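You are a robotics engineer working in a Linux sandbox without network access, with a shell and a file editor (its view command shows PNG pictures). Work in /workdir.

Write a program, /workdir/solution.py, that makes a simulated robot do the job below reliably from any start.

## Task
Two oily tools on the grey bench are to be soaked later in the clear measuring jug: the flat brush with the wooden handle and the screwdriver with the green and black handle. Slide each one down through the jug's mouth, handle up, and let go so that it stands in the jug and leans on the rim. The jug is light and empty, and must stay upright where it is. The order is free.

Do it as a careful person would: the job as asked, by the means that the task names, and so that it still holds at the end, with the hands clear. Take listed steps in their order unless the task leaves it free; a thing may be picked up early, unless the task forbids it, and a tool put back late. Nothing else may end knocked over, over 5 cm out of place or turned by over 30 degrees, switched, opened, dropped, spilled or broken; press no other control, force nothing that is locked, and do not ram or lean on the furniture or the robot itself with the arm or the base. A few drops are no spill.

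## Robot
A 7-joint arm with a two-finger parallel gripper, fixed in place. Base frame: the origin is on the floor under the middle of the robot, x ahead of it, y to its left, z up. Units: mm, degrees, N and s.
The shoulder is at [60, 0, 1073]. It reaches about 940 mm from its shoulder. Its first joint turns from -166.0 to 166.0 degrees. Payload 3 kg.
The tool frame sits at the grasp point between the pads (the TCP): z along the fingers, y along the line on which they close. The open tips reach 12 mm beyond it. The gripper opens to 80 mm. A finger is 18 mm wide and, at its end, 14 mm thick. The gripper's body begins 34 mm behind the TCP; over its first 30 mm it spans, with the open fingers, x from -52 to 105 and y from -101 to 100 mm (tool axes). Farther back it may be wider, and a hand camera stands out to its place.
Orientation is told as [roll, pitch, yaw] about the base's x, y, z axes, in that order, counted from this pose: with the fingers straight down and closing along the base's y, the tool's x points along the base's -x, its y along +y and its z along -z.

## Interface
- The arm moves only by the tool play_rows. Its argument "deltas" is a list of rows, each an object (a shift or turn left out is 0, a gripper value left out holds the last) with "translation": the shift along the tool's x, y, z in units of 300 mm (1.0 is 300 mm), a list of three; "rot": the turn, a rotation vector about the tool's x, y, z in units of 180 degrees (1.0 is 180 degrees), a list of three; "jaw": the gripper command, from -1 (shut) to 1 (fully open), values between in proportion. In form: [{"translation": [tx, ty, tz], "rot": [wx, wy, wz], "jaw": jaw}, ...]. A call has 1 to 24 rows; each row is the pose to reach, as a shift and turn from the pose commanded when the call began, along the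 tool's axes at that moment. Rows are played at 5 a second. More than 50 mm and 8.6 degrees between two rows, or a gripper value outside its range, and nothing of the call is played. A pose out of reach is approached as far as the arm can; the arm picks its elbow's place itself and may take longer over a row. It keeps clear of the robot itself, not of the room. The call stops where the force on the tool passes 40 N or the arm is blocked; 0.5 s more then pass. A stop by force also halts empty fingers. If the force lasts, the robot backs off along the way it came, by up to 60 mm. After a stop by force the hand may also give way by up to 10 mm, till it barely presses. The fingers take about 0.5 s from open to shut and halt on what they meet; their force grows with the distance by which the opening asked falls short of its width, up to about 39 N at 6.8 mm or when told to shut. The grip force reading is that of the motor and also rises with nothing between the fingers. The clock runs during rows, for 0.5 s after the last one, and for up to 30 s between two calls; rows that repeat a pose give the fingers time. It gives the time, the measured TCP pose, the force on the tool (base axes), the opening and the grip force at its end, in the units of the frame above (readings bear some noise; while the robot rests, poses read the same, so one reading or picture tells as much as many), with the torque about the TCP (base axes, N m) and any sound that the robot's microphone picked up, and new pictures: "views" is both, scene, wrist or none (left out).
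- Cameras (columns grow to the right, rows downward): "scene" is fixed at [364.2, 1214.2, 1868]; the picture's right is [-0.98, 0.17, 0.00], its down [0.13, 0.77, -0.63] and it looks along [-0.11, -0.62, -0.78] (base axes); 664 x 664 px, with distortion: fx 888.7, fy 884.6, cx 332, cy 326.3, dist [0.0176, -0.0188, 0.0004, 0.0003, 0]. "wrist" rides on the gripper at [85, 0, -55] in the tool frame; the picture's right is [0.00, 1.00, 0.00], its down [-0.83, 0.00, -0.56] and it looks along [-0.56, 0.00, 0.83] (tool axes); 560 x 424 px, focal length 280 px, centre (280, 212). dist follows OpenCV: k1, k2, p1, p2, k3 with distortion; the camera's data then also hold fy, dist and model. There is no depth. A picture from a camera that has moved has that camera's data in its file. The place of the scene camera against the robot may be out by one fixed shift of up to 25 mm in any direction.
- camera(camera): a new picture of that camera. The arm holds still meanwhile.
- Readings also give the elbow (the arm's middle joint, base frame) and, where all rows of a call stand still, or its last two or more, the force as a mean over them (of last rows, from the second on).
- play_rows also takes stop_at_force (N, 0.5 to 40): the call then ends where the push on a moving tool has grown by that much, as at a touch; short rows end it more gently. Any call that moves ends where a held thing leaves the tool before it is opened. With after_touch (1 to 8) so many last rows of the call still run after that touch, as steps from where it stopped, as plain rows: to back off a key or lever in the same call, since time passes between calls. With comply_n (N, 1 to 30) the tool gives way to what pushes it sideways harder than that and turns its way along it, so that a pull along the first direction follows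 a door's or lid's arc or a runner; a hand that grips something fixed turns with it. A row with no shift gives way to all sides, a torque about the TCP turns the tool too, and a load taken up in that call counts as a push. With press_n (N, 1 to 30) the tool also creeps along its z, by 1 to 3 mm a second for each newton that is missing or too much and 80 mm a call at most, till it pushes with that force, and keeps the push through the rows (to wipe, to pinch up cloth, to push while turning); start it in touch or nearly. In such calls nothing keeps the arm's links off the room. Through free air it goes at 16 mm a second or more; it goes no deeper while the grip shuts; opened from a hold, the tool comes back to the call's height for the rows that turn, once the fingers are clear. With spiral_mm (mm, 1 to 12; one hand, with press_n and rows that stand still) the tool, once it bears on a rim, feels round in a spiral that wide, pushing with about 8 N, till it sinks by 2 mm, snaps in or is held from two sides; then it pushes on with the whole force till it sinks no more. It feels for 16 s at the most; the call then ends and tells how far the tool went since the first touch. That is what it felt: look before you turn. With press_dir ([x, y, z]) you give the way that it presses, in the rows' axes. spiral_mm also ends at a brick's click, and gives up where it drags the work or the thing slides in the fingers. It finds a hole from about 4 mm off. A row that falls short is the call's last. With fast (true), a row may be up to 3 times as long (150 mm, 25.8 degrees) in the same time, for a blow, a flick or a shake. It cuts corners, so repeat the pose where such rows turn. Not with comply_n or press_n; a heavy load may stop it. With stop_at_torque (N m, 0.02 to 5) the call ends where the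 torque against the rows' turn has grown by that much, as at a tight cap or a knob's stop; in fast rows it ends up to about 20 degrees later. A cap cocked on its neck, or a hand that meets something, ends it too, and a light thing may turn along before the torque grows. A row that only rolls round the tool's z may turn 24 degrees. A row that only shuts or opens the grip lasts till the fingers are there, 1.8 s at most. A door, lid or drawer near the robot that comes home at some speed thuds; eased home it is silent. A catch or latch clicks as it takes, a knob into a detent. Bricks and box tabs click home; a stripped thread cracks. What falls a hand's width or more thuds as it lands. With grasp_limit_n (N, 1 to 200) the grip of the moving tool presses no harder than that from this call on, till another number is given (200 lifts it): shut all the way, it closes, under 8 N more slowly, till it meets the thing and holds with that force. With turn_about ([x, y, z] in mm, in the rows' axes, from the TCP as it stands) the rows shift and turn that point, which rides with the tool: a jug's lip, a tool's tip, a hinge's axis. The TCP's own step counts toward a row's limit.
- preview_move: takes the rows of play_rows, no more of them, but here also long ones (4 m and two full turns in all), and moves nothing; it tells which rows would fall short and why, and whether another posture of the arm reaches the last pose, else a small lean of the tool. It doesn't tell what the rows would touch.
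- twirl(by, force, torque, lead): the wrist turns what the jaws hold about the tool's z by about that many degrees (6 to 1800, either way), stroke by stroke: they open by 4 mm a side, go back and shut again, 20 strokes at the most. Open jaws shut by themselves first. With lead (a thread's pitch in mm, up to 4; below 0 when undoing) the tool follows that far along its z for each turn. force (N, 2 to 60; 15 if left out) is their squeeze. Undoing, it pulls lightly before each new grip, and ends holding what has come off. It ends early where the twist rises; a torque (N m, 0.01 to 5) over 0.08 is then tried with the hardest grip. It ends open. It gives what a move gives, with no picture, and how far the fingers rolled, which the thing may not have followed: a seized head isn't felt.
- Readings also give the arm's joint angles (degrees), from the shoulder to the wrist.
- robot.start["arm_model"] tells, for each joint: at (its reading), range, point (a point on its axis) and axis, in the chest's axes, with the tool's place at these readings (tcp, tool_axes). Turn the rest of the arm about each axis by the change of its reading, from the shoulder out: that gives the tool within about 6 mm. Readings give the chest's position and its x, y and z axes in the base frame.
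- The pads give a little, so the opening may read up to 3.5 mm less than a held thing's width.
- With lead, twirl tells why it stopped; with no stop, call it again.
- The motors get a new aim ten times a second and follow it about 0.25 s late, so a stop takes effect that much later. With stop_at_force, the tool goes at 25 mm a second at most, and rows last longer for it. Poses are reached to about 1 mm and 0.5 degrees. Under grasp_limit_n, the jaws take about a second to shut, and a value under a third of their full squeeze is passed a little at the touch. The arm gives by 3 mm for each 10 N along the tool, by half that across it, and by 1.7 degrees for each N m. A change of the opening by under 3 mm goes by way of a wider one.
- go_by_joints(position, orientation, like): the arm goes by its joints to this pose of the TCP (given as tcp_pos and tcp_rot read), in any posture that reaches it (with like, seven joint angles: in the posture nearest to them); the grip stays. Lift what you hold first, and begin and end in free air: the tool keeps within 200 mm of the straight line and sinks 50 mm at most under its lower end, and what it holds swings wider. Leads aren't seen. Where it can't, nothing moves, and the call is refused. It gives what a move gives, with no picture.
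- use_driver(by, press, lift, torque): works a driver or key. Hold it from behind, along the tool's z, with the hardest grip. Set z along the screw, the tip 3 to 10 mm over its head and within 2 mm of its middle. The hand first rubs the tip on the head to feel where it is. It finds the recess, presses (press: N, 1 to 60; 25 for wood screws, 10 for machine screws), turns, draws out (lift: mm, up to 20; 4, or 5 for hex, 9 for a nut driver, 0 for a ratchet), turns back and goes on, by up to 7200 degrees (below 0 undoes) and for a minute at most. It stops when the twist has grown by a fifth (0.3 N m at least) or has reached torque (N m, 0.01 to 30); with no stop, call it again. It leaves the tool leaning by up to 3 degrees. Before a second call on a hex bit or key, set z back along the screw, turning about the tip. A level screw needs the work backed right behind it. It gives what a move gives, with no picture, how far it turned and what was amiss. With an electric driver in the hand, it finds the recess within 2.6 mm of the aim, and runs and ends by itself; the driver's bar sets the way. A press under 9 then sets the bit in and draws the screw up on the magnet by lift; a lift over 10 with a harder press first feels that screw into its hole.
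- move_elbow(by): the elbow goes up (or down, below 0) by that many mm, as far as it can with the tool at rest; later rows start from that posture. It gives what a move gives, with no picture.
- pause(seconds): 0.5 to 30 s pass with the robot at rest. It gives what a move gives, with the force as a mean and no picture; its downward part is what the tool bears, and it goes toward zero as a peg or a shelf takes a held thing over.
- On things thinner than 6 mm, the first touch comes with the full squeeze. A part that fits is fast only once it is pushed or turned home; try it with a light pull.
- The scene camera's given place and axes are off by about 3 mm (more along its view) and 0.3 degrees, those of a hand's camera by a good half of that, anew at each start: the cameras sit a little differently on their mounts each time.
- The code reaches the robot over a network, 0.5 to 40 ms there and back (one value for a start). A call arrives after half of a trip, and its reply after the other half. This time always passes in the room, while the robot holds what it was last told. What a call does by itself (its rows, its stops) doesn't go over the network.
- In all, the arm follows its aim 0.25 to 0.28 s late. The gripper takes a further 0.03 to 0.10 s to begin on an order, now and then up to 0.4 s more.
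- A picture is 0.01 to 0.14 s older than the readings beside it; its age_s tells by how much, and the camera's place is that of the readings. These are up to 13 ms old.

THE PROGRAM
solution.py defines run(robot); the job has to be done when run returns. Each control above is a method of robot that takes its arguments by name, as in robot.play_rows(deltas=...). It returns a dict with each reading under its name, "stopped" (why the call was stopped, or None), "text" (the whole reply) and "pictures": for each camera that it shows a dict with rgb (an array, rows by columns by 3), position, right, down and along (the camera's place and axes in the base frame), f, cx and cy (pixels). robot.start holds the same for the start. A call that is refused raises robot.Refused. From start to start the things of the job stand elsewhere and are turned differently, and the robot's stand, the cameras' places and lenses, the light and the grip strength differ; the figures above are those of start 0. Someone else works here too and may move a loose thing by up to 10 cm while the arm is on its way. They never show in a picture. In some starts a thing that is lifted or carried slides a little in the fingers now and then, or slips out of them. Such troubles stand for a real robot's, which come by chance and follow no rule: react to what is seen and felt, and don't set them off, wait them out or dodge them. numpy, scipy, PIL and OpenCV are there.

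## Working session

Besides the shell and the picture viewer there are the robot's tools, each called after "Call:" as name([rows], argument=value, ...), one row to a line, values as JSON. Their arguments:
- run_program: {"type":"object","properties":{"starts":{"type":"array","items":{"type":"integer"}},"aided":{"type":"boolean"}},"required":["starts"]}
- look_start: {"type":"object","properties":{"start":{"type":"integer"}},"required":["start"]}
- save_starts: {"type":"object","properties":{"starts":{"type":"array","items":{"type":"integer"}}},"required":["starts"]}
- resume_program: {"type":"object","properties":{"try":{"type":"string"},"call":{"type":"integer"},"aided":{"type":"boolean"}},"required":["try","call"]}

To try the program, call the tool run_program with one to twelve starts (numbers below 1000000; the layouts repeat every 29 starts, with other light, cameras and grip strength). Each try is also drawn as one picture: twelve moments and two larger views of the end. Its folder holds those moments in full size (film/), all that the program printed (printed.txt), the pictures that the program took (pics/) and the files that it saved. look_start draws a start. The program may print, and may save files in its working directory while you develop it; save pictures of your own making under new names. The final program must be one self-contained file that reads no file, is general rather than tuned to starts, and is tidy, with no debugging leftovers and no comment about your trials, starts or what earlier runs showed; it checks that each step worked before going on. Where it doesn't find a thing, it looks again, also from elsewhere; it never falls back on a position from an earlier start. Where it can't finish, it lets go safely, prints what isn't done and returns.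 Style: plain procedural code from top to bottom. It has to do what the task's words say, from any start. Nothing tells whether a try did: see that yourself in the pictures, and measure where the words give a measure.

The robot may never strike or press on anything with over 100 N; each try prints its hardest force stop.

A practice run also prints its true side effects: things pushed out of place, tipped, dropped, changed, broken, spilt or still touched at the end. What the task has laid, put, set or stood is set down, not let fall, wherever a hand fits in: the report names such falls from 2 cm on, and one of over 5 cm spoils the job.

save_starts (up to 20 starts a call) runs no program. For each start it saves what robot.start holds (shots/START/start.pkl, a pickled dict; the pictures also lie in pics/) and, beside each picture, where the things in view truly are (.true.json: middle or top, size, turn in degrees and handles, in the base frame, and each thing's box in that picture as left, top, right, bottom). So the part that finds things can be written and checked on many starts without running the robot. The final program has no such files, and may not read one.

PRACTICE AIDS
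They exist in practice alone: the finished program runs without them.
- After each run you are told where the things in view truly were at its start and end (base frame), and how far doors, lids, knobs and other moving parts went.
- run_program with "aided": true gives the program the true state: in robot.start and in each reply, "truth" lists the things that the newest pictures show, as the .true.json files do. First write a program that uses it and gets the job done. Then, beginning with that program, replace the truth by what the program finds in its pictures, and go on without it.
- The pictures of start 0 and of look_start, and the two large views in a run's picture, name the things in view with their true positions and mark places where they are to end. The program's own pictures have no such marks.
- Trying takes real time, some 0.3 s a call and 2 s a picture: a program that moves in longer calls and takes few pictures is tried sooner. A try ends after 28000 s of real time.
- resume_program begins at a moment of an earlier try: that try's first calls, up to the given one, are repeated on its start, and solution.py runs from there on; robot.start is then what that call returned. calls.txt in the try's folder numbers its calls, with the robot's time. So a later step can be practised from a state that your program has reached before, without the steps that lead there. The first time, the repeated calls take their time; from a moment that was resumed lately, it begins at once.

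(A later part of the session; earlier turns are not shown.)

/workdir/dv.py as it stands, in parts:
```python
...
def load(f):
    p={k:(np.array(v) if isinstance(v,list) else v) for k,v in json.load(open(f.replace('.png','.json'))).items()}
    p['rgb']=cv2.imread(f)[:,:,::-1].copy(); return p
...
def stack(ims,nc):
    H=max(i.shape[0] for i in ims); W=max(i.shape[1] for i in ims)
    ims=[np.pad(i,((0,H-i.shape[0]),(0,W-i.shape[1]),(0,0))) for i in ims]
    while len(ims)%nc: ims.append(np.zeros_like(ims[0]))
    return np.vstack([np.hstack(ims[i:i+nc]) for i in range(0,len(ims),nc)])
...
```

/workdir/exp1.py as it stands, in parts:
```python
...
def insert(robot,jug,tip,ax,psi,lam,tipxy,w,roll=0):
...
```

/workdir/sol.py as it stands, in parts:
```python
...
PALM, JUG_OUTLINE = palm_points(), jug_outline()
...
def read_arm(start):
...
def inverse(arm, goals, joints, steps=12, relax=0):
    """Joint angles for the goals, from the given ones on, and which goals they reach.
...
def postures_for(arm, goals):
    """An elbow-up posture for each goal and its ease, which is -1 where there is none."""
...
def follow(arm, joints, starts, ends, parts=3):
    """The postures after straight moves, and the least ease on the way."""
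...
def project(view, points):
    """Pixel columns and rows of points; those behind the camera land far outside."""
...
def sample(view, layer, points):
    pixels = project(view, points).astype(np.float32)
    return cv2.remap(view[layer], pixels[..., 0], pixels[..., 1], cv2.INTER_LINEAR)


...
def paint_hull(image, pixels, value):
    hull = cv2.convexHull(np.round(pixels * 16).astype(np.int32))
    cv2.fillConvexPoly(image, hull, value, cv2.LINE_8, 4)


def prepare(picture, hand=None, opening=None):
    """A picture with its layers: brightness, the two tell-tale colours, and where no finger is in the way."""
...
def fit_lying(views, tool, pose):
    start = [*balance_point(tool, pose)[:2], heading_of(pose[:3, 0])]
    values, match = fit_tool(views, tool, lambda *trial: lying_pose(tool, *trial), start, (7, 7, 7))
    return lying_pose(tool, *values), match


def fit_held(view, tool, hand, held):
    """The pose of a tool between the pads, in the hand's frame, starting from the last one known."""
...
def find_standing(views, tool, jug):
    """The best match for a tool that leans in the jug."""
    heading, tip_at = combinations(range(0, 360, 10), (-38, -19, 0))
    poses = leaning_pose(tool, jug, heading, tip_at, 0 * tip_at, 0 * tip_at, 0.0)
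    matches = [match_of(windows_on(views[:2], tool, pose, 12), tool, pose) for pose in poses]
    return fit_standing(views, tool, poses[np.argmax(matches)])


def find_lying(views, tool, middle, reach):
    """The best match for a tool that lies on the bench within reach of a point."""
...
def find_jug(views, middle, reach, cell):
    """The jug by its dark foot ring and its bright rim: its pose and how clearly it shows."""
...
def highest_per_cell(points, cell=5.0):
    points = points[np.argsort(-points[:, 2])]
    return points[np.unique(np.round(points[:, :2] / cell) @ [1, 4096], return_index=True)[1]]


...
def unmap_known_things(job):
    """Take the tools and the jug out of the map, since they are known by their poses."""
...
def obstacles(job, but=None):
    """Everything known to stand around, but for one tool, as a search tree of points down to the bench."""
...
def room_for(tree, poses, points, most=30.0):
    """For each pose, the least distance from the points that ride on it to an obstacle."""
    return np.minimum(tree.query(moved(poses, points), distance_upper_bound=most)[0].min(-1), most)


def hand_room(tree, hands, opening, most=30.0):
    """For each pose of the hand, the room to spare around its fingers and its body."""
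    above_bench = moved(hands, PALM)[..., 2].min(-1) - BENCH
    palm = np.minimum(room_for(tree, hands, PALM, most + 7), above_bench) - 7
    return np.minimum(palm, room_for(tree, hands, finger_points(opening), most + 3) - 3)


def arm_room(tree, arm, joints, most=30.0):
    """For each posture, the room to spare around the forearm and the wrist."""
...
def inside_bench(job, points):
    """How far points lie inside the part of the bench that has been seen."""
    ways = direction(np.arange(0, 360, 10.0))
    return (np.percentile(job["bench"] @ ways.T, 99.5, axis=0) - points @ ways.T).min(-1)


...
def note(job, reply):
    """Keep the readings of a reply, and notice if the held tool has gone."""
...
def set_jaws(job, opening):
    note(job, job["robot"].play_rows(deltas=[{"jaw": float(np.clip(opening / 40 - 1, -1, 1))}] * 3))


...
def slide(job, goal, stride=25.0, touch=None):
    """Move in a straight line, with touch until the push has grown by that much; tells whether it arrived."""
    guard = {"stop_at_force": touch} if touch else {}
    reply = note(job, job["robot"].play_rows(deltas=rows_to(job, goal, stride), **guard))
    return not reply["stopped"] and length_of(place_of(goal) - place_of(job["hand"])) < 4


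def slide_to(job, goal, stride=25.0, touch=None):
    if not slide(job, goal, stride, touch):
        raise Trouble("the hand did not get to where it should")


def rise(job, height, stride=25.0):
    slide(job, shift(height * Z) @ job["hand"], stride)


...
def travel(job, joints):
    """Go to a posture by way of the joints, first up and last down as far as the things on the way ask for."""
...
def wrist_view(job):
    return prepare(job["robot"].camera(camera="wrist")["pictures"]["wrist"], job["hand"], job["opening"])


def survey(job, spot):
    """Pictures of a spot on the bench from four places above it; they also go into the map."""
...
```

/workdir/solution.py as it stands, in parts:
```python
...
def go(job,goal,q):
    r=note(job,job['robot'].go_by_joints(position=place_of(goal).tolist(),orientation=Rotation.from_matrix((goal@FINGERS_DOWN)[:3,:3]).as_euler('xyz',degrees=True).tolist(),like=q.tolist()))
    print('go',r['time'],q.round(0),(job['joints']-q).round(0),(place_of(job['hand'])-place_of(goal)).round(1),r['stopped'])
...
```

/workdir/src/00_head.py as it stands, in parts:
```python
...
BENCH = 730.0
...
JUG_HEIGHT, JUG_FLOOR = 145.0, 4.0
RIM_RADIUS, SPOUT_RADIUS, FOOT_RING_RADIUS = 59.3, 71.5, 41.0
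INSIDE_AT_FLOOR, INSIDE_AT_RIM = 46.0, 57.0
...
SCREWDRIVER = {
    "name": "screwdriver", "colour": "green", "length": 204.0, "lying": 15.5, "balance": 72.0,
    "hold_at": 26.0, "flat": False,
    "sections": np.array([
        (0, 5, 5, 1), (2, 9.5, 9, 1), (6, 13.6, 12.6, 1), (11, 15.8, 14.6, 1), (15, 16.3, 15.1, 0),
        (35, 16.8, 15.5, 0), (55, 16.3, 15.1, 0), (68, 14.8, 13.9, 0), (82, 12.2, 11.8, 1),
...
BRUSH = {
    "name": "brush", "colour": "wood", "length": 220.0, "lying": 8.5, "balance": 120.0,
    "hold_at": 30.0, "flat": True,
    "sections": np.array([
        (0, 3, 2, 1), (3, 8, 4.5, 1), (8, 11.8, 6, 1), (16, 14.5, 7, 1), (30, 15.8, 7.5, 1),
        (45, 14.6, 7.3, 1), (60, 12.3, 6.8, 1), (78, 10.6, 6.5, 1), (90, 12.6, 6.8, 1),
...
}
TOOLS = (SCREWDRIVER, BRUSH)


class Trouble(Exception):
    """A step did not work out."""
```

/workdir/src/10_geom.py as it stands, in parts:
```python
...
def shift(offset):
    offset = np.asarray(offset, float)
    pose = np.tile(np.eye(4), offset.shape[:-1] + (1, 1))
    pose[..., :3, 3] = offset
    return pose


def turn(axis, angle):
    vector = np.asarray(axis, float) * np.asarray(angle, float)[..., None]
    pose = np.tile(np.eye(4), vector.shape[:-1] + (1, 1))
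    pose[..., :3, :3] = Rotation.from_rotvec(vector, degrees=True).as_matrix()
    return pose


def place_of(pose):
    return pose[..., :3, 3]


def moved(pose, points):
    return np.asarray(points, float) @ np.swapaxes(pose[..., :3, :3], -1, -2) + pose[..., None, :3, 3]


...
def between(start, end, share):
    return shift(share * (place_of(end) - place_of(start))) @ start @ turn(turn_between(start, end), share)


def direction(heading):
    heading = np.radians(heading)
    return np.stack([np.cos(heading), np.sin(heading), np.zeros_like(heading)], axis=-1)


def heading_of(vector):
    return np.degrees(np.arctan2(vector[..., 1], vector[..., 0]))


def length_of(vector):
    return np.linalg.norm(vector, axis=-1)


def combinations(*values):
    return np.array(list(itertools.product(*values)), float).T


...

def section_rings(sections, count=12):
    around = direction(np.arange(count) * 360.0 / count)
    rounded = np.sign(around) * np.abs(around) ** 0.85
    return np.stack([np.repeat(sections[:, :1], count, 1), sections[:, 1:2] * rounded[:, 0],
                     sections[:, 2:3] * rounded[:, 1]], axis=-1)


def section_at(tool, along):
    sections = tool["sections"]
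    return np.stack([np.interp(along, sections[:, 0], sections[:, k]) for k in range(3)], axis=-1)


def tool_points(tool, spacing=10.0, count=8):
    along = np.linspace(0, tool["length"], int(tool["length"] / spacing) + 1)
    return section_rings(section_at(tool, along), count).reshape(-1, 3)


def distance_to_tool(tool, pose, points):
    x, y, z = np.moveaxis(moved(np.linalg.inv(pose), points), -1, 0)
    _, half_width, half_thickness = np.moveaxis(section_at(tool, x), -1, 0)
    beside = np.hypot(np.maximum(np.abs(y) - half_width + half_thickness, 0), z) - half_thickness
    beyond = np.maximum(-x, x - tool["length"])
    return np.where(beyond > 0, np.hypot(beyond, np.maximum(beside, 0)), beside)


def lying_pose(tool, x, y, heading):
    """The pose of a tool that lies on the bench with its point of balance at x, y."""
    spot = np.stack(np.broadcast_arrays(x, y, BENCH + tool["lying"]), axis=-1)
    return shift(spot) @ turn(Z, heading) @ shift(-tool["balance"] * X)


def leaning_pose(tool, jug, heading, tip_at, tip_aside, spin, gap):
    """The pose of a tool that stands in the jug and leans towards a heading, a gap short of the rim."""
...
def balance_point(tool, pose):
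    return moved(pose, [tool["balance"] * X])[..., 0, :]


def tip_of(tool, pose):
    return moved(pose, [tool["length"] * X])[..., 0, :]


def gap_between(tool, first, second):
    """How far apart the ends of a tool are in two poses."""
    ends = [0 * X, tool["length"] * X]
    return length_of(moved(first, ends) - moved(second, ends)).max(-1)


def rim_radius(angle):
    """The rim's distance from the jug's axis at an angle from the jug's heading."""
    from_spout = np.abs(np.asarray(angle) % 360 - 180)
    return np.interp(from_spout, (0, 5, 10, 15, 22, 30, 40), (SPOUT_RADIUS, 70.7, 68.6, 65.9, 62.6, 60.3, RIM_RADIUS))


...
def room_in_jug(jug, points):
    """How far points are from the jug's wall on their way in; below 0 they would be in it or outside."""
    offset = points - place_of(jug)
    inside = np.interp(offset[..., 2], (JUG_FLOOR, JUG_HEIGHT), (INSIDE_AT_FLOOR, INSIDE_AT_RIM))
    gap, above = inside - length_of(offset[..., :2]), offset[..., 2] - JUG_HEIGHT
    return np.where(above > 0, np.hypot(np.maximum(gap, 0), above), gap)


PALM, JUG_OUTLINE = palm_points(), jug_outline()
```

```bash
cd /workdir && python3 - <<'EOF'
s=open('src/10_geom.py').read()
s=s.replace('''def section_rings(sections, count=12):
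    around = direction(np.arange(count) * 360.0 / count)
    rounded = np.sign(around) * np.abs(around) ** 0.85
''','''def section_rings(sections, count=12, roundness=0.85):
    around = direction(np.arange(count) * 360.0 / count)
    rounded = np.sign(around) * np.abs(around) ** roundness
''')
s=s.replace("section_rings(section_at(tool, along), count).reshape(-1, 3)","section_rings(section_at(tool, along), count, 0.2 if tool[\"flat\"] else 1).reshape(-1, 3)")
open('src/10_geom.py','w').write(s)
s=open('src/00_head.py').read()
s=s.replace("TOOLS = (SCREWDRIVER, BRUSH)\n","""TOOLS = (SCREWDRIVER, BRUSH)

HIGH_HOVER, LOW_HOVER = 120.0, 40.0    # heights over a grip
FINGER_PLAY = 18.0                     # how much wider than a tool the fingers open
RIM_GAP = 3.5                          # how far from the rim a tool is let go
LAST_STRETCH = 12.0                    # the part of the way into the jug that is felt
""")
open('src/00_head.py','w').write(s)
EOF
cat > src/50_plan.py <<'EOF'


# ---------------------------------------------------------------- planning

def width_at(tool, along):
    """The widest part of a tool between pads that are centred at this distance from the handle's end."""
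    return 2 * np.max([section_at(tool, along + step)[..., 1] for step in (-10, 0, 10)], axis=0)


def grip_poses(tool, along, side, tilt, roll):
    """Poses of the hand in a lying tool's frame, with the open finger tips just above the bench.

    With side 0 the camera is towards the tool's tip. Tilt leans the hand over the handle's end.
    """
    turned = turn(X, roll) @ turn(Y, -tilt) @ turn(Z, side) @ turn(X, 180)
    reach = (width_at(tool, along) + FINGER_PLAY) / 2 + 14
    depth = np.abs(turned[:, 2, 0]) * 9 + np.abs(turned[:, 2, 1]) * reach - turned[:, 2, 2] * 12
    height = np.maximum(0, depth + 1.5 - tool["lying"])
    return shift(np.stack([along, -height * np.tan(np.radians(roll)), height], axis=-1)) @ turned


def placements(job, tool):
    """Ways of sliding a tool into the jug: its last pose, the offset from which it comes, and the merit."""
    jug = job["jug"]
    others = [moved(job["standing"][other["name"]], tool_points(other, 6, 8))
              for other in TOOLS if other["name"] in job["standing"]]
    heading, spin, tip_at, aside, inwards = combinations(
        range(0, 360, 15), (0, 25, 155, 180, 205, 335) if tool["flat"] else range(0, 360, 36),
        range(-36, 13 if tool["flat"] else -8, 6), (-14, -7, 0, 7, 14) if others else (0,), (0, 10, 20))
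    poses = leaning_pose(tool, jug, heading, tip_at, aside, spin, RIM_GAP)
    upwards = -poses[:, :3, 0]
    ways = upwards * (JUG_HEIGHT / upwards[:, 2:]) - inwards[:, None] * direction(heading)
    points = tool_points(tool)
    head = points[:, 0] > tool["length"] - 110
    room = np.full(len(poses), 7.0)
    for share in (None, 0, 0.15, 0.3, 0.45, 0.6, 0.75, 0.9, 1.1, 1.3):
        k = np.flatnonzero(room > 1.5)
        on_way = poses[k] if share is None else shift(LAST_STRETCH * upwards[k] + share * ways[k]) @ poses[k]
        gaps = room_in_jug(jug, moved(on_way, points))
        room[k] = np.minimum.reduce([room[k], gaps[:, head].min(1), np.where(gaps.min(1) > 0, 7, 0)]
                                    + [distance_to_tool(tool, on_way, other).min(1) for other in others])
    at_spout = rim_radius(heading - heading_of(jug[:3, 0])) - RIM_RADIUS
    twist = np.abs(np.sin(np.radians(spin))) * tool["flat"]
    merit = (room + 0.25 * np.degrees(np.arccos(upwards[:, 2])) - 0.08 * np.abs(aside) - 0.01 * inwards
             - 0.15 * at_spout - 2 * twist)
    order = [k for k in np.argsort(-merit) if room[k] > 1.5]
    counts, chosen = {}, []
    for k in order:
        tips = counts.setdefault((heading[k], spin[k]), set())
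        if len(tips) < 2 and tip_at[k] not in tips:
            tips.add(tip_at[k])
            chosen.append(k)
    return poses[chosen], ways[chosen], merit[chosen]


def plan_insertion(job, tree, tool, held, options, sloth=0.0):
    """The best of the placements for a tool that is held so, or None; sloth is the cost of a degree of travel."""
    arm, (poses, ways, merit) = job["arm"], options
    if not len(poses):
        return None
    last = poses @ np.linalg.inv(held)
    near = shift(-LAST_STRETCH * poses[:, :3, 0]) @ last
    above, away = shift(1.4 * ways) @ near, last @ shift(-50 * Z)
    joints, ease = postures_for(arm, last)
    k = np.flatnonzero(ease > 5)
    opening = width_at(tool, tool["hold_at"]) + FINGER_PLAY
    room = np.minimum(hand_room(tree, last[k], opening, 12), arm_room(tree, arm, joints[k])) if len(k) else ease[k]
    k, room = k[room > 0], room[room > 0]
    if not len(k):
        return None
    for hands in (near, shift(0.25 * ways) @ near, between(last, away, 0.5), away):
        room = np.minimum(room, hand_room(tree, hands[k], opening, 12))
    start, ease_above = follow(arm, joints[k], last[k], above[k])
    ease = np.minimum.reduce([ease[k], ease_above, follow(arm, joints[k], last[k], away[k], 1)[1]])
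    score = merit[k] + 0.7 * np.minimum(room, 10) + 0.3 * np.minimum(ease, 22)
    score[(room < 0) | (ease < 5)] = -np.inf
    best = np.argmax(score - sloth * length_of(start - job["joints"]))
    if np.isinf(score[best]):
        return None
    return {"pose": poses[k[best]], "way": ways[k[best]], "joints": start[best], "score": score[best],
            "room": room[best], "ease": ease[best], "merit": merit[k[best]]}


def useful_grips(job, tool):
    """The grips at the handle's end from which a tool can go into the jug, and their merits."""
    tree, options = obstacles(job, but=tool), placements(job, tool)
    side, tilt = np.array([(0, 40), (0, 30), (0, 20), (0, 10), (0, 0), (180, 10), (180, 0)], float).T
    grips, merits = [], []
    for k, grip in enumerate(grip_poses(tool, tool["hold_at"] + 0 * tilt, side, tilt, 0 * tilt)):
        plan = plan_insertion(job, tree, tool, np.linalg.inv(grip), options)
        if plan:
            grips += [grip, shift(-6 * X) @ grip]
            merits += [plan["score"] - side[k] / 45 - extra for extra in (0, 2)]
    if not grips:
        raise Trouble(f"there is no way to slide the {tool['name']} into the jug")
    return np.array(grips), np.array(merits)


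def rate_grips(job, tree, hands, opening, least_ease=6.0):
    """How well the hand can come straight down to these poses, and the postures above them."""
    arm = job["arm"]
    score, above = np.full(len(hands), -np.inf), np.zeros((len(hands), 7))
    joints, ease = postures_for(arm, hands)
    k = np.flatnonzero(ease > least_ease)
    if len(k):
        room = np.minimum(hand_room(tree, hands[k], opening, 12), arm_room(tree, arm, joints[k]))
        above[k], ease_above = follow(arm, joints[k], hands[k], shift(HIGH_HOVER * Z) @ hands[k], 2)
        ease = np.minimum(ease[k], ease_above)
        score[k] = np.where((room > 0) & (ease > least_ease), 0.7 * room + 0.3 * np.minimum(ease, 22), -np.inf)
    return score, above


def better_places(job, tree, tool, grips, merits):
    """Poses to which a lying tool could be drawn over the bench, the most promising first."""
    pose = job["lying"][tool["name"]]
    distance, heading, swing = combinations((45, 85, 130), range(0, 360, 30), range(-90, 91, 30))
    middles = balance_point(tool, pose) + distance[:, None] * direction(heading)
    goals = lying_pose(tool, middles[:, 0], middles[:, 1], heading_of(pose[:3, 0]) + swing)
    points = tool_points(tool)
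    room = np.array([room_for(tree, between(pose, goals, share), points) for share in (0, 0.2, 0.4, 0.6, 0.8, 1)])
    support = inside_bench(job, moved(goals, [(tool["balance"] + step) * X for step in (-45, 45)])).min(1)
    k = np.flatnonzero((room.min(0) > min(8, room[0, 0] - 1)) & (support > 20))
    from_robot = length_of(place_of(goals[k])[:, :2] - job["arm"]["points"][0, :2])
    promise = room[-1, k] / 10 - np.abs(from_robot - 550) / 20 - 20
    for best in np.argsort(-merits)[:4] if len(k) else []:
        opening = width_at(tool, tool["hold_at"]) + FINGER_PLAY + 8
        promise = np.maximum(promise, merits[best] + rate_grips(job, tree, goals[k] @ grips[best], opening)[0])
    promise -= distance[k] / 40 + np.abs(swing[k]) / 40
    order = np.argsort(-promise)[:40]
    return goals[k[order]], promise[order]


def plan_drag(job, tool, grips, merits):
    """A grip anywhere on a lying tool, and a place to draw it to where its handle's end can be gripped."""
    arm, tree, pose = job["arm"], obstacles(job, but=tool), job["lying"][tool["name"]]
    goals, promise = better_places(job, tree, tool, grips, merits)
    best = {"score": -np.inf}
    for along in np.arange(14, tool["length"] - 12, 14.0) if len(goals) else []:
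        opening = width_at(tool, along) + FINGER_PLAY
        thick = section_at(tool, along)[2] > 11
        side, tilt, roll = combinations((0, 180), range(-45, 46, 15), (-20, -12, 0, 12, 20) if thick else (0,))
        holds = grip_poses(tool, along + 0 * tilt, side, tilt, roll)
        score, above = rate_grips(job, tree, pose @ holds, opening, 2)
        score -= np.abs(roll) / 8 + np.abs(tilt) / 30 + abs(along - tool["balance"]) / 40 + 3 * (opening < 30)
        k = score.argmax()
        if score[k] + promise[0] > best["score"]:
            hand = pose @ holds[k]
            joints = inverse(arm, hand[None], above[k])[0]
            fine = follow(arm, joints, hand, goals @ holds[k], 4)[1] > 1
            for share in (0.25, 0.5, 0.75, 1):
                fine &= hand_room(tree, between(hand, goals @ holds[k], share), opening, 3) > 0
            if fine.any() and score[k] + promise[fine.argmax()] > best["score"]:
                best = {"score": score[k] + promise[fine.argmax()], "grip": holds[k], "joints": above[k],
                        "goal": goals[fine.argmax()]}
    return best if "grip" in best else None
EOF
cat > src/60_steps.py <<'EOF'


# ---------------------------------------------------------------- the steps of the job

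def search_spots():
    return [distance * direction(heading) for distance, heading in
            ((520, 20), (520, -20), (520, 60), (800, 10), (800, 45), (800, -25), (520, -60))]


def scene_guess(job, tool):
    view = prepare(job["robot"].camera(camera="scene")["pictures"]["scene"])
    pose, match = find_lying([view], tool, (450, 150), 900)
    return [balance_point(tool, pose)] if match > 0.4 else []


def locate_jug(job):
    """Find the jug with the hand camera, first where it is expected."""
    if job["jug"] is None:
        guess, clarity = find_jug([prepare(job["robot"].start["pictures"]["scene"])], (450, 150), 800, 1.6)
        spots = [place_of(guess)] * (clarity > 0.2) + [np.mean(list(job["last seen"].values()) or [500 * X], axis=0)]
    else:
        spots = [place_of(job["jug"])]
    spots += search_spots()
    for _ in range(12):
        if not spots:
            break
        spot = spots.pop(0)
        views = survey(job, spot)
        jug, clarity = find_jug(views, spot, 330, 1.0)
        if clarity > 0.18 and length_of((place_of(jug) - spot)[:2]) < 130:
            update_jug(job, jug)
            return views
        if clarity > 0.14:
            spots.insert(0, place_of(jug))
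    raise Trouble("the jug was not found")


def update_jug(job, jug):
    for name, pose in job["standing"].items():
        job["standing"][name] = shift(place_of(jug) - place_of(job["jug"])) @ pose
    job["jug"] = jug
    unmap_known_things(job)


def locate_tool(job, tool):
    """Find a tool on the bench with the hand camera: where it was last seen, then elsewhere."""
    name = tool["name"]
    spots = [job["last seen"][name]] if name in job["last seen"] else []
    elsewhere = None
    for _ in range(12):
        if not spots:
            if elsewhere is not None:
                break
            spots = elsewhere = scene_guess(job, tool) + search_spots()
        spot = spots.pop(0)
        views = survey(job, spot)
        pose, match = find_lying(views, tool, spot, 350)
        if match > 0.5:
            job["lying"][name], job["last seen"][name] = pose, balance_point(tool, pose)
            unmap_known_things(job)
            if length_of((job["last seen"][name] - spot)[:2]) < 130:
                return
            spots.insert(0, job["last seen"][name])
    raise Trouble(f"the {name} was not found")


def take_hold(job, tool, grip, joints):
    """Come down on a lying tool, looking again on the way, and shut the fingers on it."""
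    name, along = tool["name"], grip[0, 3]
    pose, width = job["lying"][name], width_at(tool, along)
    travel(job, joints)
    set_jaws(job, width + FINGER_PLAY)
    slide_to(job, shift(LOW_HOVER * Z) @ pose @ grip, touch=8)
    seen, match = fit_lying([wrist_view(job)], tool, pose)
    if match < 0.45 or gap_between(tool, seen, pose) > 12:
        raise Trouble(f"the {name} no longer lies where it lay")
    slide(job, seen @ grip, 5, touch=4)
    if job["hand"][2, 3] > (seen @ grip)[2, 3] + 3:
        raise Trouble(f"the fingers did not get down around the {name}")
    set_jaws(job, 0)
    if job["opening"] < 3 or abs(job["opening"] - width) > 9:
        set_jaws(job, width + FINGER_PLAY)
        raise Trouble(f"the fingers did not get hold of the {name}")
    job["holding"], job["held"], job["picked from"] = tool, np.linalg.inv(grip), job["lying"].pop(name)


def open_fingers(job):
    job["holding"] = None
    set_jaws(job, job["opening"] + FINGER_PLAY - 2)


def drag(job, tool, plan):
    take_hold(job, tool, plan["grip"], plan["joints"])
    job["last seen"][tool["name"]] = balance_point(tool, plan["goal"])
    rise(job, 3)
    slide(job, shift(3 * Z) @ plan["goal"] @ plan["grip"], 8, touch=10)
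    slide(job, shift(-3 * Z) @ job["hand"], 1.5, touch=3)
    open_fingers(job)
    rise(job, HIGH_HOVER)


def pick_up(job, tool):
    """Lift a tool by its handle's end; where that cannot be reached, draw the tool to a better place first."""
    for _ in range(4):
        locate_tool(job, tool)
        grips, merits = useful_grips(job, tool)
        opening = width_at(tool, tool["hold_at"]) + FINGER_PLAY
        score, above = rate_grips(job, obstacles(job, but=tool), job["lying"][tool["name"]] @ grips, opening)
        best = np.argmax(score + merits)
        if np.isfinite(score[best]):
            take_hold(job, tool, grips[best], above[best])
            rise(job, HIGH_HOVER, 10)
            return
        plan = plan_drag(job, tool, grips, merits)
        if plan is None:
            break
        drag(job, tool, plan)
    raise Trouble(f"the handle of the {tool['name']} cannot be reached")


def check_hold(job, view):
    """See how the tool sits in the fingers now; gives how far its ends have moved."""
    tool, before = job["holding"], job["held"]
    held, match = fit_held(view, tool, job["hand"], before)
    if match < 0.4:
        raise Trouble(f"the {tool['name']} does not show in the fingers as it should")
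    job["held"] = held
    return gap_between(tool, held, before)


def without_load(job, view):
    """The view with the held tool blanked out."""
    rings = section_rings(job["holding"]["sections"] + [0, 4, 4, 0])
    for k in range(len(rings) - 1):
        paint_hull(view["open"], project(view, moved(job["hand"] @ job["held"], rings[k:k + 2].reshape(-1, 3))), 0)
    return view


def look_past_load(job, view):
    """Find the jug, and what stands in it, again from two places where the held tool does not hide it."""
    first, tree = job["hand"], obstacles(job)
    offsets = combinations(range(-180, 181, 45), range(-180, 181, 45), (20,)).T
    outline = moved(job["jug"], np.vstack([JUG_OUTLINE[::3] * [1.3, 1.3, 1], JUG_OUTLINE[::3] * [0.7, 0.7, 0]]))
    score = sample(without_load(job, view), "open", outline - offsets[:, None]).mean(1) - length_of(offsets) / 900
    hands = shift(offsets) @ first
    joints, ease = follow(job["arm"], job["joints"], first, hands, 2)
    score[(ease < 4) | (hand_room(tree, hands, job["opening"]) < 20) | (arm_room(tree, job["arm"], joints) < 10)] = -9
    views = []
    for _ in range(2):
        best = score.argmax()
        slide(job, hands[best])
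        views.append(without_load(job, wrist_view(job)))
        score[length_of(offsets - offsets[best]) < 120] -= 2
    jug, clarity = find_jug(views, place_of(job["jug"]), 150, 1.0)
    if clarity < 0.18:
        views = locate_jug(job)
    elif length_of(place_of(jug) - place_of(job["jug"])) < 8:
        update_jug(job, shift(place_of(jug) - place_of(job["jug"])) @ job["jug"])
    else:
        update_jug(job, jug)
    for tool in TOOLS:
        if tool["name"] in job["standing"] and job.get("refit"):
            pose, match = find_standing(views, tool, job["jug"])


def lower_into_jug(job, tool, plan):
    """Slide the held tool down through the mouth till it touches the floor; tells whether all went to plan."""
    near = shift(-LAST_STRETCH * plan["pose"][:3, 0]) @ plan["pose"]
    trail = []
    for share in (1.4, 1.0, 0.5, 0.0):
        trail.append(job["hand"])
        arrived = slide(job, shift(share * plan["way"]) @ near @ np.linalg.inv(job["held"]), 10,
                        touch=3 if share < 1 else None)
        if not arrived or (share < 1.4 and check_hold(job, wrist_view(job)) > 8):
            break
    else:
        trail.append(job["hand"])
        slide(job, plan["pose"] @ shift(8 * X) @ np.linalg.inv(job["held"]), 1.0, touch=2)
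        if abs(tip_of(tool, job["hand"] @ job["held"])[2] - tip_of(tool, plan["pose"])[2]) < 10:
            return True
    for hand in trail[:0:-1]:
        slide(job, hand, 10)
    return False


def stand_in_jug(job, tool):
    """Carry the held tool to the jug, slide it in and let go."""
    checked = False
    for _ in range(8):
        plan = plan_insertion(job, obstacles(job), tool, job["held"], placements(job, tool), 0.01 + 0.04 * checked)
        if plan is None:
            raise Trouble(f"the {tool['name']} cannot go into the jug as it is held")
        travel(job, plan["joints"])
        view = wrist_view(job)
        if check_hold(job, view) < 8 and checked:
            if lower_into_jug(job, tool, plan):
                job["standing"][tool["name"]] = job["hand"] @ job["held"]
                open_fingers(job)
                slide(job, job["hand"] @ shift(-50 * Z), 6)
                rise(job, 70)
                return
            checked = False
        else:
            look_past_load(job, view)
            checked = True
    raise Trouble(f"the {tool['name']} did not go into the jug")


def review_jug(job):
    """Look at the jug and note which tools stand in it."""
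    views = locate_jug(job)
    job["standing"] = {}
    for tool in TOOLS:
        pose, match = find_standing(views, tool, job["jug"])
        tip = tip_of(tool, pose) - place_of(job["jug"])
        if match > 0.4 and length_of(tip[:2]) < INSIDE_AT_RIM and tip[2] < 30 and -pose[2, 0] > 0.7:
            job["standing"][tool["name"]] = pose
            job["lying"].pop(tool["name"], None)
    unmap_known_things(job)


def let_go_safely(job):
    """Lay a tool that is still held back where it came from, and raise the hand."""
    tool = job["holding"]
    if tool:
        hand = job["picked from"] @ np.linalg.inv(job["held"])
        joints, ease = postures_for(job["arm"], (shift(HIGH_HOVER * Z) @ hand)[None])
        travel(job, joints[0])
        slide(job, shift(-2 * Z) @ hand, 5, touch=3)
        open_fingers(job)
    if job["hand"][2, 3] < BENCH + HIGH_HOVER:
        rise(job, HIGH_HOVER)


def begin(robot):
    job = {"robot": robot, "arm": read_arm(robot.start), "clutter": np.zeros((0, 3)), "bench": np.zeros((0, 3)),
           "jug": None, "lying": {}, "standing": {}, "last seen": {}, "holding": None}
    note(job, robot.start)
    wrist = robot.start["pictures"]["wrist"]
    eye = shift(wrist["position"])
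    eye[:3, :3] = Rotation.from_matrix(np.column_stack([wrist["right"], wrist["down"], wrist["along"]])).as_matrix()
    job["eye"] = np.linalg.inv(job["hand"]) @ eye
    scene = prepare(robot.start["pictures"]["scene"])
    for tool in TOOLS:
        pose, match = find_lying([scene], tool, (450, 150), 900)
        if match > 0.4:
            job["last seen"][tool["name"]] = balance_point(tool, pose)
    return job


def run(robot):
    job = begin(robot)
    for _ in range(10):
        try:
            let_go_safely(job)
            review_jug(job)
            waiting = [tool for tool in TOOLS if tool["name"] not in job["standing"]]
            if not waiting:
                print("Both tools stand in the jug.")
                return
            pick_up(job, waiting[0])
            stand_in_jug(job, waiting[0])
        except Trouble as trouble:
            print(f"Trouble: {trouble}.")
EOF
cat > dev.py <<'EOF'


# ================= development wrapper =================
import pickle as _pk, time as _tm, traceback as _tb
_L=open('dev.txt','w'); _D={'views':[], 'truth':None,'t':0,'jobs':[]}
_N={'screwdriver':'cross screwdriver','brush':'chip brush'}
def _log(*a): print('%5.1f'%_D['t'],*a,file=_L,flush=True)
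def _r(v,n=0): return np.round(v,n).tolist() if n else np.round(v).astype(int).tolist()
def _ends(tool):
    t=(_D['truth'] or {}).get(_N[tool['name']])
    if not t: return None
    c=np.array(t['centre']); d=c-np.array(t['handles'][0]); d/=length_of(d)
    if t['tilt']==0: d=direction(t['yaw'])
    return c,d
def _err(tool,pose):
    e=_ends(tool)
    if e is None or pose is None: return ''
    c,d=e; m=moved(pose,[tool['length']/2*X])[0]
    return 'err mid %s dir %s'%(_r(pose[:3,:3].T@(m-c),1),_r(np.degrees(pose[:3,:3].T@(-d))[1:],1))
class _Robot:
    def __init__(s,r): s._r=r; s.start=r.start; s.Refused=r.Refused; s._see(r.start); s.n=0
    def _see(s,x):
        if x.get('truth'):
            new={t['name']:t for t in x['truth']}
            for k in ('cross screwdriver','chip brush','measuring jug'):
                o=_D.setdefault('last',{}).get(k)
                if k in new:
                    if k=='measuring jug' and o and (length_of(np.array(o['centre'])-new[k]['centre'])>1.5 or o['tilt']!=new[k]['tilt']): _log('   JUG MOVED',o['centre'],new[k]['centre'],o['yaw'],new[k]['yaw'],new[k]['tilt'])
                    _D['last'][k]=new[k]
            _D['truth']=new
        _D['t']=x.get('time',_D['t'])
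    def __getattr__(s,name):
        def call(**k):
            try: x=getattr(s._r,name)(**k)
            except s.Refused as e: _log('   REFUSED',name,str(e)[:150]); raise
            s._see(x); s.n+=1
            if x.get('stopped'): _log('   stop',s.n,name,x['stopped'][:110],x.get('force'))
            if name=='go_by_joints' and np.abs(np.array(k['like'])-x['joint angles']).max()>12: _log('   posture off',_r(k['like']),_r(x['joint angles']))
            return x
        return call
def _wrap(name,after=None,before=None):
    if name not in globals(): return
    f=globals()[name]
    def g(*a,**k):
        if before: before(*a,**k)
        t=_tm.process_time(); r=f(*a,**k)
        if after: after(r,_tm.process_time()-t,*a,**k)
        return r
    globals()[name]=g
def _keep(r,t,job):
    _D['views'].append(dict(pic={k:r[k] for k in ('rgb','position','right','down','along','f','cx','cy')},hand=job['hand'],opening=job['opening'],truth=_D['truth'],t=_D['t'],holding=job['holding'] and job['holding']['name'],held=job.get('held'),jug=job['jug']))
_wrap('wrist_view',_keep)
def _jug(r,t,views,*a):
    j=(_D['truth'] or {}).get('measuring jug'); e=''
    if j: e='err %s %d'%(_r((place_of(r[0])-np.array(j['centre'])+14.5*direction(j['yaw']))[:2],1),(heading_of(r[0][:3,0])-j['yaw']+180)%360-180)
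    _log(' jug v%d n%d %.2f'%(len(_D['views']),len(views),r[1]),_r(place_of(r[0])[:2]),_r(heading_of(r[0][:3,0])),e)
_wrap('find_jug',_jug)
_wrap('find_lying',lambda r,t,v,tool,*a:_log(' lying',tool['name'],'%.2f'%r[1],None if r[0] is None else (_r(place_of(r[0])[:2]),_r(heading_of(r[0][:3,0]))),_err(tool,r[0])))
_wrap('fit_lying',lambda r,t,v,tool,p:len(v)==1 and 'dist' not in v[0] and _log(' hover v%d'%len(_D['views']),'%.2f'%r[1],'gap %.1f'%gap_between(tool,r[0],p),_err(tool,r[0])))
_wrap('fit_held',lambda r,t,v,tool,h,p:_log(' held v%d'%len(_D['views']),'%.2f'%r[1],'gap %.1f'%gap_between(tool,r[0],p),'tilt %.1f'%np.degrees(np.arcsin(r[0][2,0])),_r(place_of(np.linalg.inv(r[0])),1),_err(tool,h@r[0])))
def _st(r,t,v,tool,jug):
    if r[1]>0.2:
        tip=tip_of(tool,r[0])-place_of(jug); _log(' standing',tool['name'],'%.2f'%r[1],'tip',_r(tip),'lean %.0f to %.0f'%(np.degrees(np.arccos(-r[0][2,0])),heading_of(-r[0][:3,0])),_err(tool,r[0]),'t%.1f'%t)
_wrap('find_standing',_st)
def _pi(r,t,job,tree,tool,held,o,sloth=0):
    if sloth:
        _log(' plan',len(o[0]),r and ('tip',_r(tip_of(tool,r['pose'])-place_of(job['jug'])),'lean %.0f to %.0f'%(np.degrees(np.arccos(-r['pose'][2,0])),heading_of(-r['pose'][:3,0])),'hand tilt %.0f'%np.degrees(np.arccos(-(r['pose']@np.linalg.inv(held))[2,2])),*['%s %.1f'%(k,r[k]) for k in ('score','merit','room','ease') if k in r]),'t%.1f'%t)
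_wrap('plan_insertion',_pi)
def _snap(job): _D['jobs'].append({k:(dict(v) if isinstance(v,dict) else v) for k,v in job.items() if k!='robot'})
_wrap('useful_grips',lambda r,t,job,tool:(_snap(job),_log(' grips',_r(r[1][::2],1),'t%.1f'%t)))
_wrap('plan_drag',lambda r,t,job,tool,*a:_log(' DRAG',r and (_r(place_of(r['goal'])[:2]),_r(heading_of(r['goal'][:3,0])),'%.1f'%r['score']),'t%.1f'%t))
_wrap('take_hold',lambda r,t,job,*a:_log(' holding w',job['opening']),lambda job,tool,grip,*a:_log('take',tool['name'],_r(place_of(grip),1),'z',_r(grip[:3,2],2),'D' if grip[0,0]>0 else 'U'))
_wrap('survey',lambda r,t,job,spot:_log('survey',_r(spot[:2]),'v%d'%len(_D['views']),'t%.1f'%t))
_wrap('open_fingers',None,lambda job:_log('open; tip',_r(tip_of(job['holding'],job['hand']@job['held'])-place_of(job['jug']),1)))
def _sl(r,t,job,goal,*a,**k):
    e=length_of(place_of(goal)-place_of(job['hand']))
    if e>2.5: _log('   slide short %.1f'%e,_r(job['joints']))
_wrap('slide',_sl)
_print=print
def print(*a,**k):
    if not k: _log('PRINT',*a)
    _print(*a,**k)
_run=run
def run(robot):
    t=_tm.process_time()
    try: (globals().get('experiment') or _run)(_Robot(robot))
    except Exception: _log(_tb.format_exc()); raise
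    finally:
        _log('cpu %.0f'%(_tm.process_time()-t)); _pk.dump({'views':_D['views'],'jobs':_D['jobs']},open('dev.pkl','wb'))
EOF
cat > build.sh <<'EOF'
#!/bin/bash
cd /workdir; cat src/*.py > sol.py; cat sol.py dev.py $1 > solution.py; python3 -m py_compile solution.py
EOF
./build.sh
```

```text
(no output)
```

Call:
run_program(starts=[0], aided=true)

```text
start 0: the program ran to its end; ended at 438 s after 293 calls; force stops 0; side effects: none; picture: runs/010_start0/film.png
truly, at the start (base frame, mm): chip brush middle [359.0, 695.0, 738.0], turned 150.0 degrees; measuring jug middle [356.0, 484.0, 802.0], turned 40.0 degrees; cross screwdriver middle [364.0, 178.0, 745.0], turned 22.0 degrees
truly, at the end (base frame, mm): chip brush middle [359.0, 695.0, 738.0], turned 150.0 degrees; measuring jug middle [356.0, 484.0, 802.0], turned 40.0 degrees; cross screwdriver middle [341.0, 388.0, 738.0], turned -169.0 degrees; milled heart middle [536.0, 349.0, 743.0], turned -93.0 degrees; parts tray middle [535.0, 351.0, 739.0], turned -89.0 degrees; milled heart middle [536.0, 415.0, 743.0], turned -86.0 degrees; aluminium blank middle [510.0, 153.0, 771.0], turned -90.0 degrees; aluminium blank middle [560.0, 153.0, 771.0], turned -90.0 degrees; aluminium blank middle [510.0, 68.0, 771.0], turned -90.0 degrees; blank rack middle [535.0, 111.0, 741.0], turned -90.0 degrees
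truly, parts that move: light switch turns from 0 (shut) to 60 (open) degrees: 60 at the start, 60 to 60 on the way, 60 at the end; main switch turns from 0 (shut) to 90 (open) degrees: 90 at the start, 90 to 90 on the way, 90 at the end; vice switch turns from 0 (shut) to 60 (open) degrees: 0 at the start, 0 to 0 on the way, 0 at the end; program switch turns from 0 (shut) to 60 (open) degrees: 0 at the start, 0 to 0 on the way, 0 at the end; table button slides from 0 (shut) to 4 (open) mm: -0 at the start, -0 to -0 on the way, -0 at the end; reset button slides from 0 (shut) to 4 (open) mm: -0 at the start, -0 to -0 on the way, -0 at the end; stop button slides from 0 (shut) to 4 (open) mm: -0 at the start, -0 to -0 on the way, -0 at the end
Trouble: the fingers did not get hold of the screwdriver.
Trouble: the screwdriver does not show in the fingers as it should.
Trouble: the handle of the screwdriver cannot be reached.
Trouble: the handle of the screwdriver cannot be reached.
Trouble: the handle of the screwdriver cannot be reached.
Trouble: the handle of the screwdriver cannot be reached.
Trouble: the handle of the screwdriver cannot be reached.
Trouble: the handle of the screwdriver cannot be reached.
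Trouble: the handle of the screwdriver cannot be reached.
Trouble: the handle of the screwdriver cannot be reached.
```

```bash
cd /workdir; head -50 runs/010_start0/dev.txt; tail -3 runs/010_start0/dev.txt
cat > vv.py <<'EOF'
import sys,pickle,cv2,numpy as np
from dv import stack
D=pickle.load(open(sys.argv[1]+'/dev.pkl','rb')); nc=int(sys.argv[2]); sc=float(sys.argv[3]); ims=[]
for k in map(int,sys.argv[4:]):
    im=cv2.resize(D['views'][k-1]['pic']['rgb'][:,:,::-1].copy(),None,fx=sc,fy=sc,interpolation=cv2.INTER_AREA); cv2.putText(im,'v%d'%k,(5,15),0,0.5,(0,255,255),1); ims.append(im)
cv2.imwrite('v/a.png',stack(ims,nc))
EOF
```

```text
  0.0  lying screwdriver 0.78 ([267, 125], 25) err mid [-8.6, -7.2, 0.5] dir [3.0, 0.0]
  0.0  lying brush 0.95 ([456, 632], 150) err mid [-5.2, 5.7, 0.5] dir [-0.0, 0.0]
  0.0  jug v0 n1 0.15 [564, -391] -25 err [218.7, -865.5] -64
 11.0 survey [342, 424] v4 t4.2
 11.0  jug v4 n4 0.33 [349, 477] 40 err [4.1, 2.1] 0
 11.0  standing brush 0.64 tip [166, 163, -46] lean 50 to 178 err mid [45.3, 65.7, 43.5] dir [35.0, 23.8] t0.4
 24.1 survey [332, 155] v8 t3.9
 24.1  lying screwdriver 0.73 ([270, 142], 21) err mid [1.3, 0.0, 0.5] dir [-1.1, 0.0]
 24.1  grips [25.1, 25.9, 25.7, 22.1, 19.7] t2.1
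 24.1  DRAG ([326, 12], 81, '-23.9') t0.5
 24.1 take screwdriver [56.0, 0.0, 0.9] z [-0.5, 0.0, -0.87] U
 36.4  hover v9 0.74 gap 0.7 err mid [0.5, -0.0, 0.5] dir [-1.1, 0.0]
 40.5  holding w 32.1
 47.6 open; tip [8.6, -263.5, 16.1]
 59.7 survey [337, 83] v13 t4.0
 59.7  lying screwdriver 0.75 ([325, 10], 80) err mid [-0.2, -1.7, 0.5] dir [-0.6, 0.0]
 59.7  grips [25.1, 25.9, 25.7, 22.1, 19.7] t2.0
 59.7  DRAG ([404, -60], 110, '48.2') t0.9
 59.7 take screwdriver [112.0, 0.0, 0.9] z [-0.5, 0.0, -0.87] U
 72.7  hover v14 0.77 gap 2.3 err mid [-1.8, -0.3, 0.5] dir [-0.5, 0.0]
 78.1 PRINT Trouble: the fingers did not get hold of the screwdriver.
 90.6 survey [349, 477] v18 t4.0
 90.6  jug v18 n4 0.39 [344, 476] 40 err [-0.9, 1.1] 0
103.9 survey [337, 81] v22 t4.6
103.9  lying screwdriver 0.74 ([324, 5], 81) err mid [0.3, 0.0, 0.5] dir [1.9, 0.0]
103.9  grips [24.9, 26.1, 25.8, 22.1, 19.8] t2.4
103.9  DRAG ([404, -65], 111, '47.9') t0.9
103.9 take screwdriver [84.0, -1.7, 8.2] z [-0.5, 0.18, -0.85] U
117.8  hover v23 0.79 gap 2.6 err mid [-0.8, 0.7, 0.5] dir [0.9, 0.0]
121.7  holding w 26.6
128.4    stop 78 play_rows stopped in row 5: the force on the tool changed by as much as was asked; the commanded pose now lies on the ro [-0.3, -0.6, 0.4]
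128.4 open; tip [-10.8, -350.3, 16.7]
140.5 survey [379, 2] v27 t4.3
140.5  lying screwdriver 0.75 ([407, -65], 111) err mid [-1.0, -1.3, 0.5] dir [1.4, 0.0]
140.5  grips [25.1, 26.0, 25.7, 22.1, 19.8] t2.2
140.5 take screwdriver [26.0, 0.0, 0.9] z [0.5, -0.0, -0.87] D
153.4  hover v28 0.79 gap 3.8 err mid [-4.4, -0.1, 0.5] dir [1.3, 0.0]
157.3  holding w 32.8
160.6  plan 480 ('tip', [-15, 26, 5], 'lean 25 to -60', 'hand tilt 85', 'score 25.9', 'merit 13.3', 'room 8.5', 'ease 40.9') t0.4
166.6  held v29 0.83 gap 2.1 tilt 30.6 [26.0, 0.0, 1.0] err mid [-5.2, 0.9, -0.4] dir [1.3, -1.1]
170.0  jug v31 n2 0.01 [327, 327] 0 err [-17.9, -147.9] -40
182.0 survey [344, 476] v35 t4.2
182.0  jug v35 n4 0.40 [345, 475] 40 err [0.1, 0.1] 0
182.0  plan 480 ('tip', [-21, 21, 5], 'lean 25 to -45', 'hand tilt 85', 'score 25.9', 'merit 13.3', 'room 8.5', 'ease 56.5') t0.4
190.7  held v36 0.00 gap 189.5 tilt 89.4 [31.9, 0.0, 17.0] err mid [-51.7, 63.8, -380.2] dir [47.3, -4.3]
190.7 PRINT Trouble: the screwdriver does not show in the fingers as it should.
201.9    stop 121 play_rows stopped in row 24: the force on the tool changed by as much as was asked; the commanded pose now lies on the r [-0.1, -0.9, 0.3]
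201.9 open; tip [-10.5, -349.0, 13.9]
215.6 survey [345, 475] v40 t4.8
215.6  jug v40 n4 0.40 [348, 476] 40 err [3.1, 1.1] 0
437.8  DRAG None t0.8
437.8 PRINT Trouble: the handle of the screwdriver cannot be reached.
437.8 cpu 164
```

```bash
cd /workdir && python3 vv.py runs/010_start0 3 1 28 29 30 31 32 36; python3 - <<'EOF'
import pickle
D=pickle.load(open('runs/010_start0/dev.pkl','rb'))
for k in range(27,37):
    v=D['views'][k]; t=v['truth'].get('cross screwdriver'); print(k+1,v['t'],v['opening'],v['hand'][:3,3].round(0),t and (t['centre'],t['tilt']))
EOF
```

```text
28 153.4 51.6 [399. -40. 786.] ([369.0, 31.0, 745.0], 22)
29 166.6 32.8 [ 418.  348. 1110.] ([399.0, 379.0, 1037.0], 113)
30 167.9 32.8 [ 418.  348. 1130.] ([399.0, 379.0, 1057.0], 113)
31 170.0 32.8 [ 328.  257. 1130.] ([309.0, 288.0, 1057.0], 113)
32 177.4 79.8 [ 289.  477. 1056.] ([341.0, 388.0, 738.0], 173)
33 178.9 79.8 [ 224.  474. 1056.] ([341.0, 388.0, 738.0], 173)
34 180.4 79.8 [ 245.  404. 1056.] ([341.0, 388.0, 738.0], 173)
35 182.0 79.8 [ 319.  420. 1055.] ([341.0, 388.0, 738.0], 173)
36 190.7 79.8 [ 450.  370. 1110.] ([341.0, 388.0, 738.0], 173)
37 211.0 79.8 [ 391.  448. 1056.] ([341.0, 388.0, 738.0], 173)
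```

View /workdir/v/a.png

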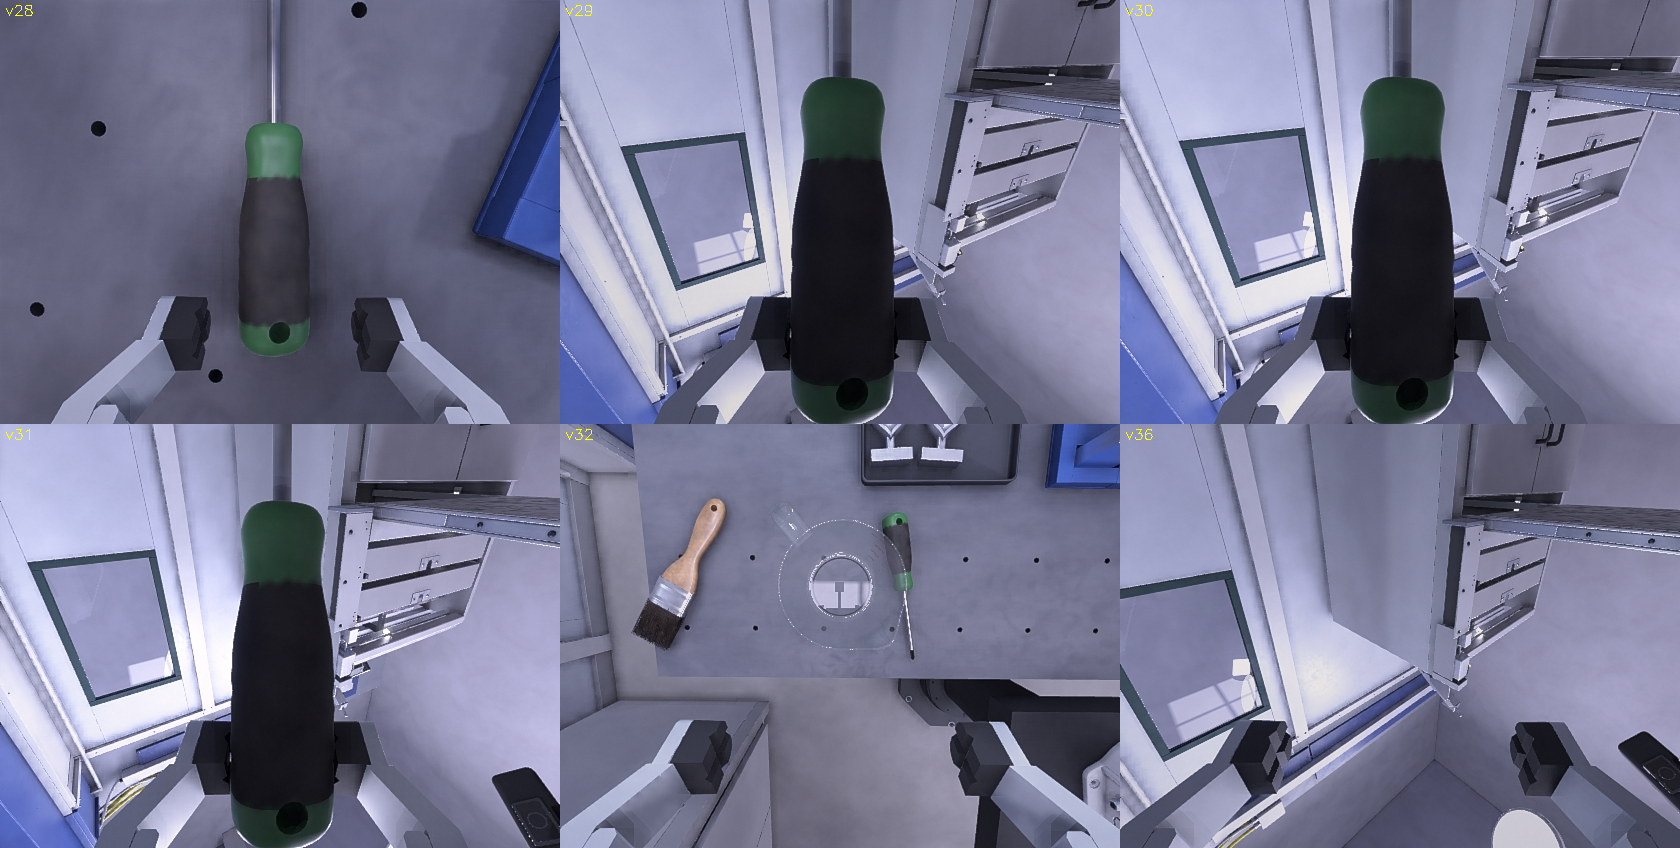

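```bash
cd /workdir && cat > t_plan.py <<'EOF'
import sys,pickle,time
from sol import *
import matplotlib; matplotlib.use('Agg'); import matplotlib.pyplot as plt
D=pickle.load(open(sys.argv[1]+'/dev.pkl','rb')); job=D['jobs'][int(sys.argv[2])]; tool=TOOLS[int(sys.argv[3])]
tree=obstacles(job,but=tool); g,m=useful_grips(job,tool)
goals,prom=better_places(job,tree,tool,g,m); print(len(goals),prom[:10].round(1))
p=plan_drag(job,tool,g,m); print(p and (p['score'],place_of(p['grip'])))
plt.figure(figsize=(9,9)); plt.plot(*job['bench'][:,:2].T,'.',c='0.8',ms=2); P=highest_per_cell(tree.data); plt.scatter(*P[:,:2].T,c=P[:,2],s=4,vmin=730,vmax=930,cmap='turbo')
plt.plot(*moved(job['lying'][tool['name']],tool_points(tool))[:,:2].T,'k.',ms=2)
if p: plt.plot(*moved(p['goal'],tool_points(tool))[:,:2].T,'g.',ms=2); plt.plot(*moved(job['lying'][tool['name']]@p['grip'],PALM)[:,:2].T,'m.',ms=1)
plt.axis('equal'); plt.tight_layout(); plt.savefig('v/a.png',dpi=90)
EOF
python3 t_plan.py runs/010_start0 -1 0; grep -n lying runs/010_start0/dev.txt | tail -1
```

```text
117:437.8  lying screwdriver 0.76 ([447, 409], -169) err mid [-5.9, -1.0, 7.5] dir [-0.6, 7.1]Traceback (most recent call last):
  File "/workdir/t_plan.py", line 3, in <module>
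    import matplotlib; matplotlib.use('Agg'); import matplotlib.pyplot as plt
    ^^^^^^^^^^^^^^^^^
ModuleNotFoundError: No module named 'matplotlib'
```

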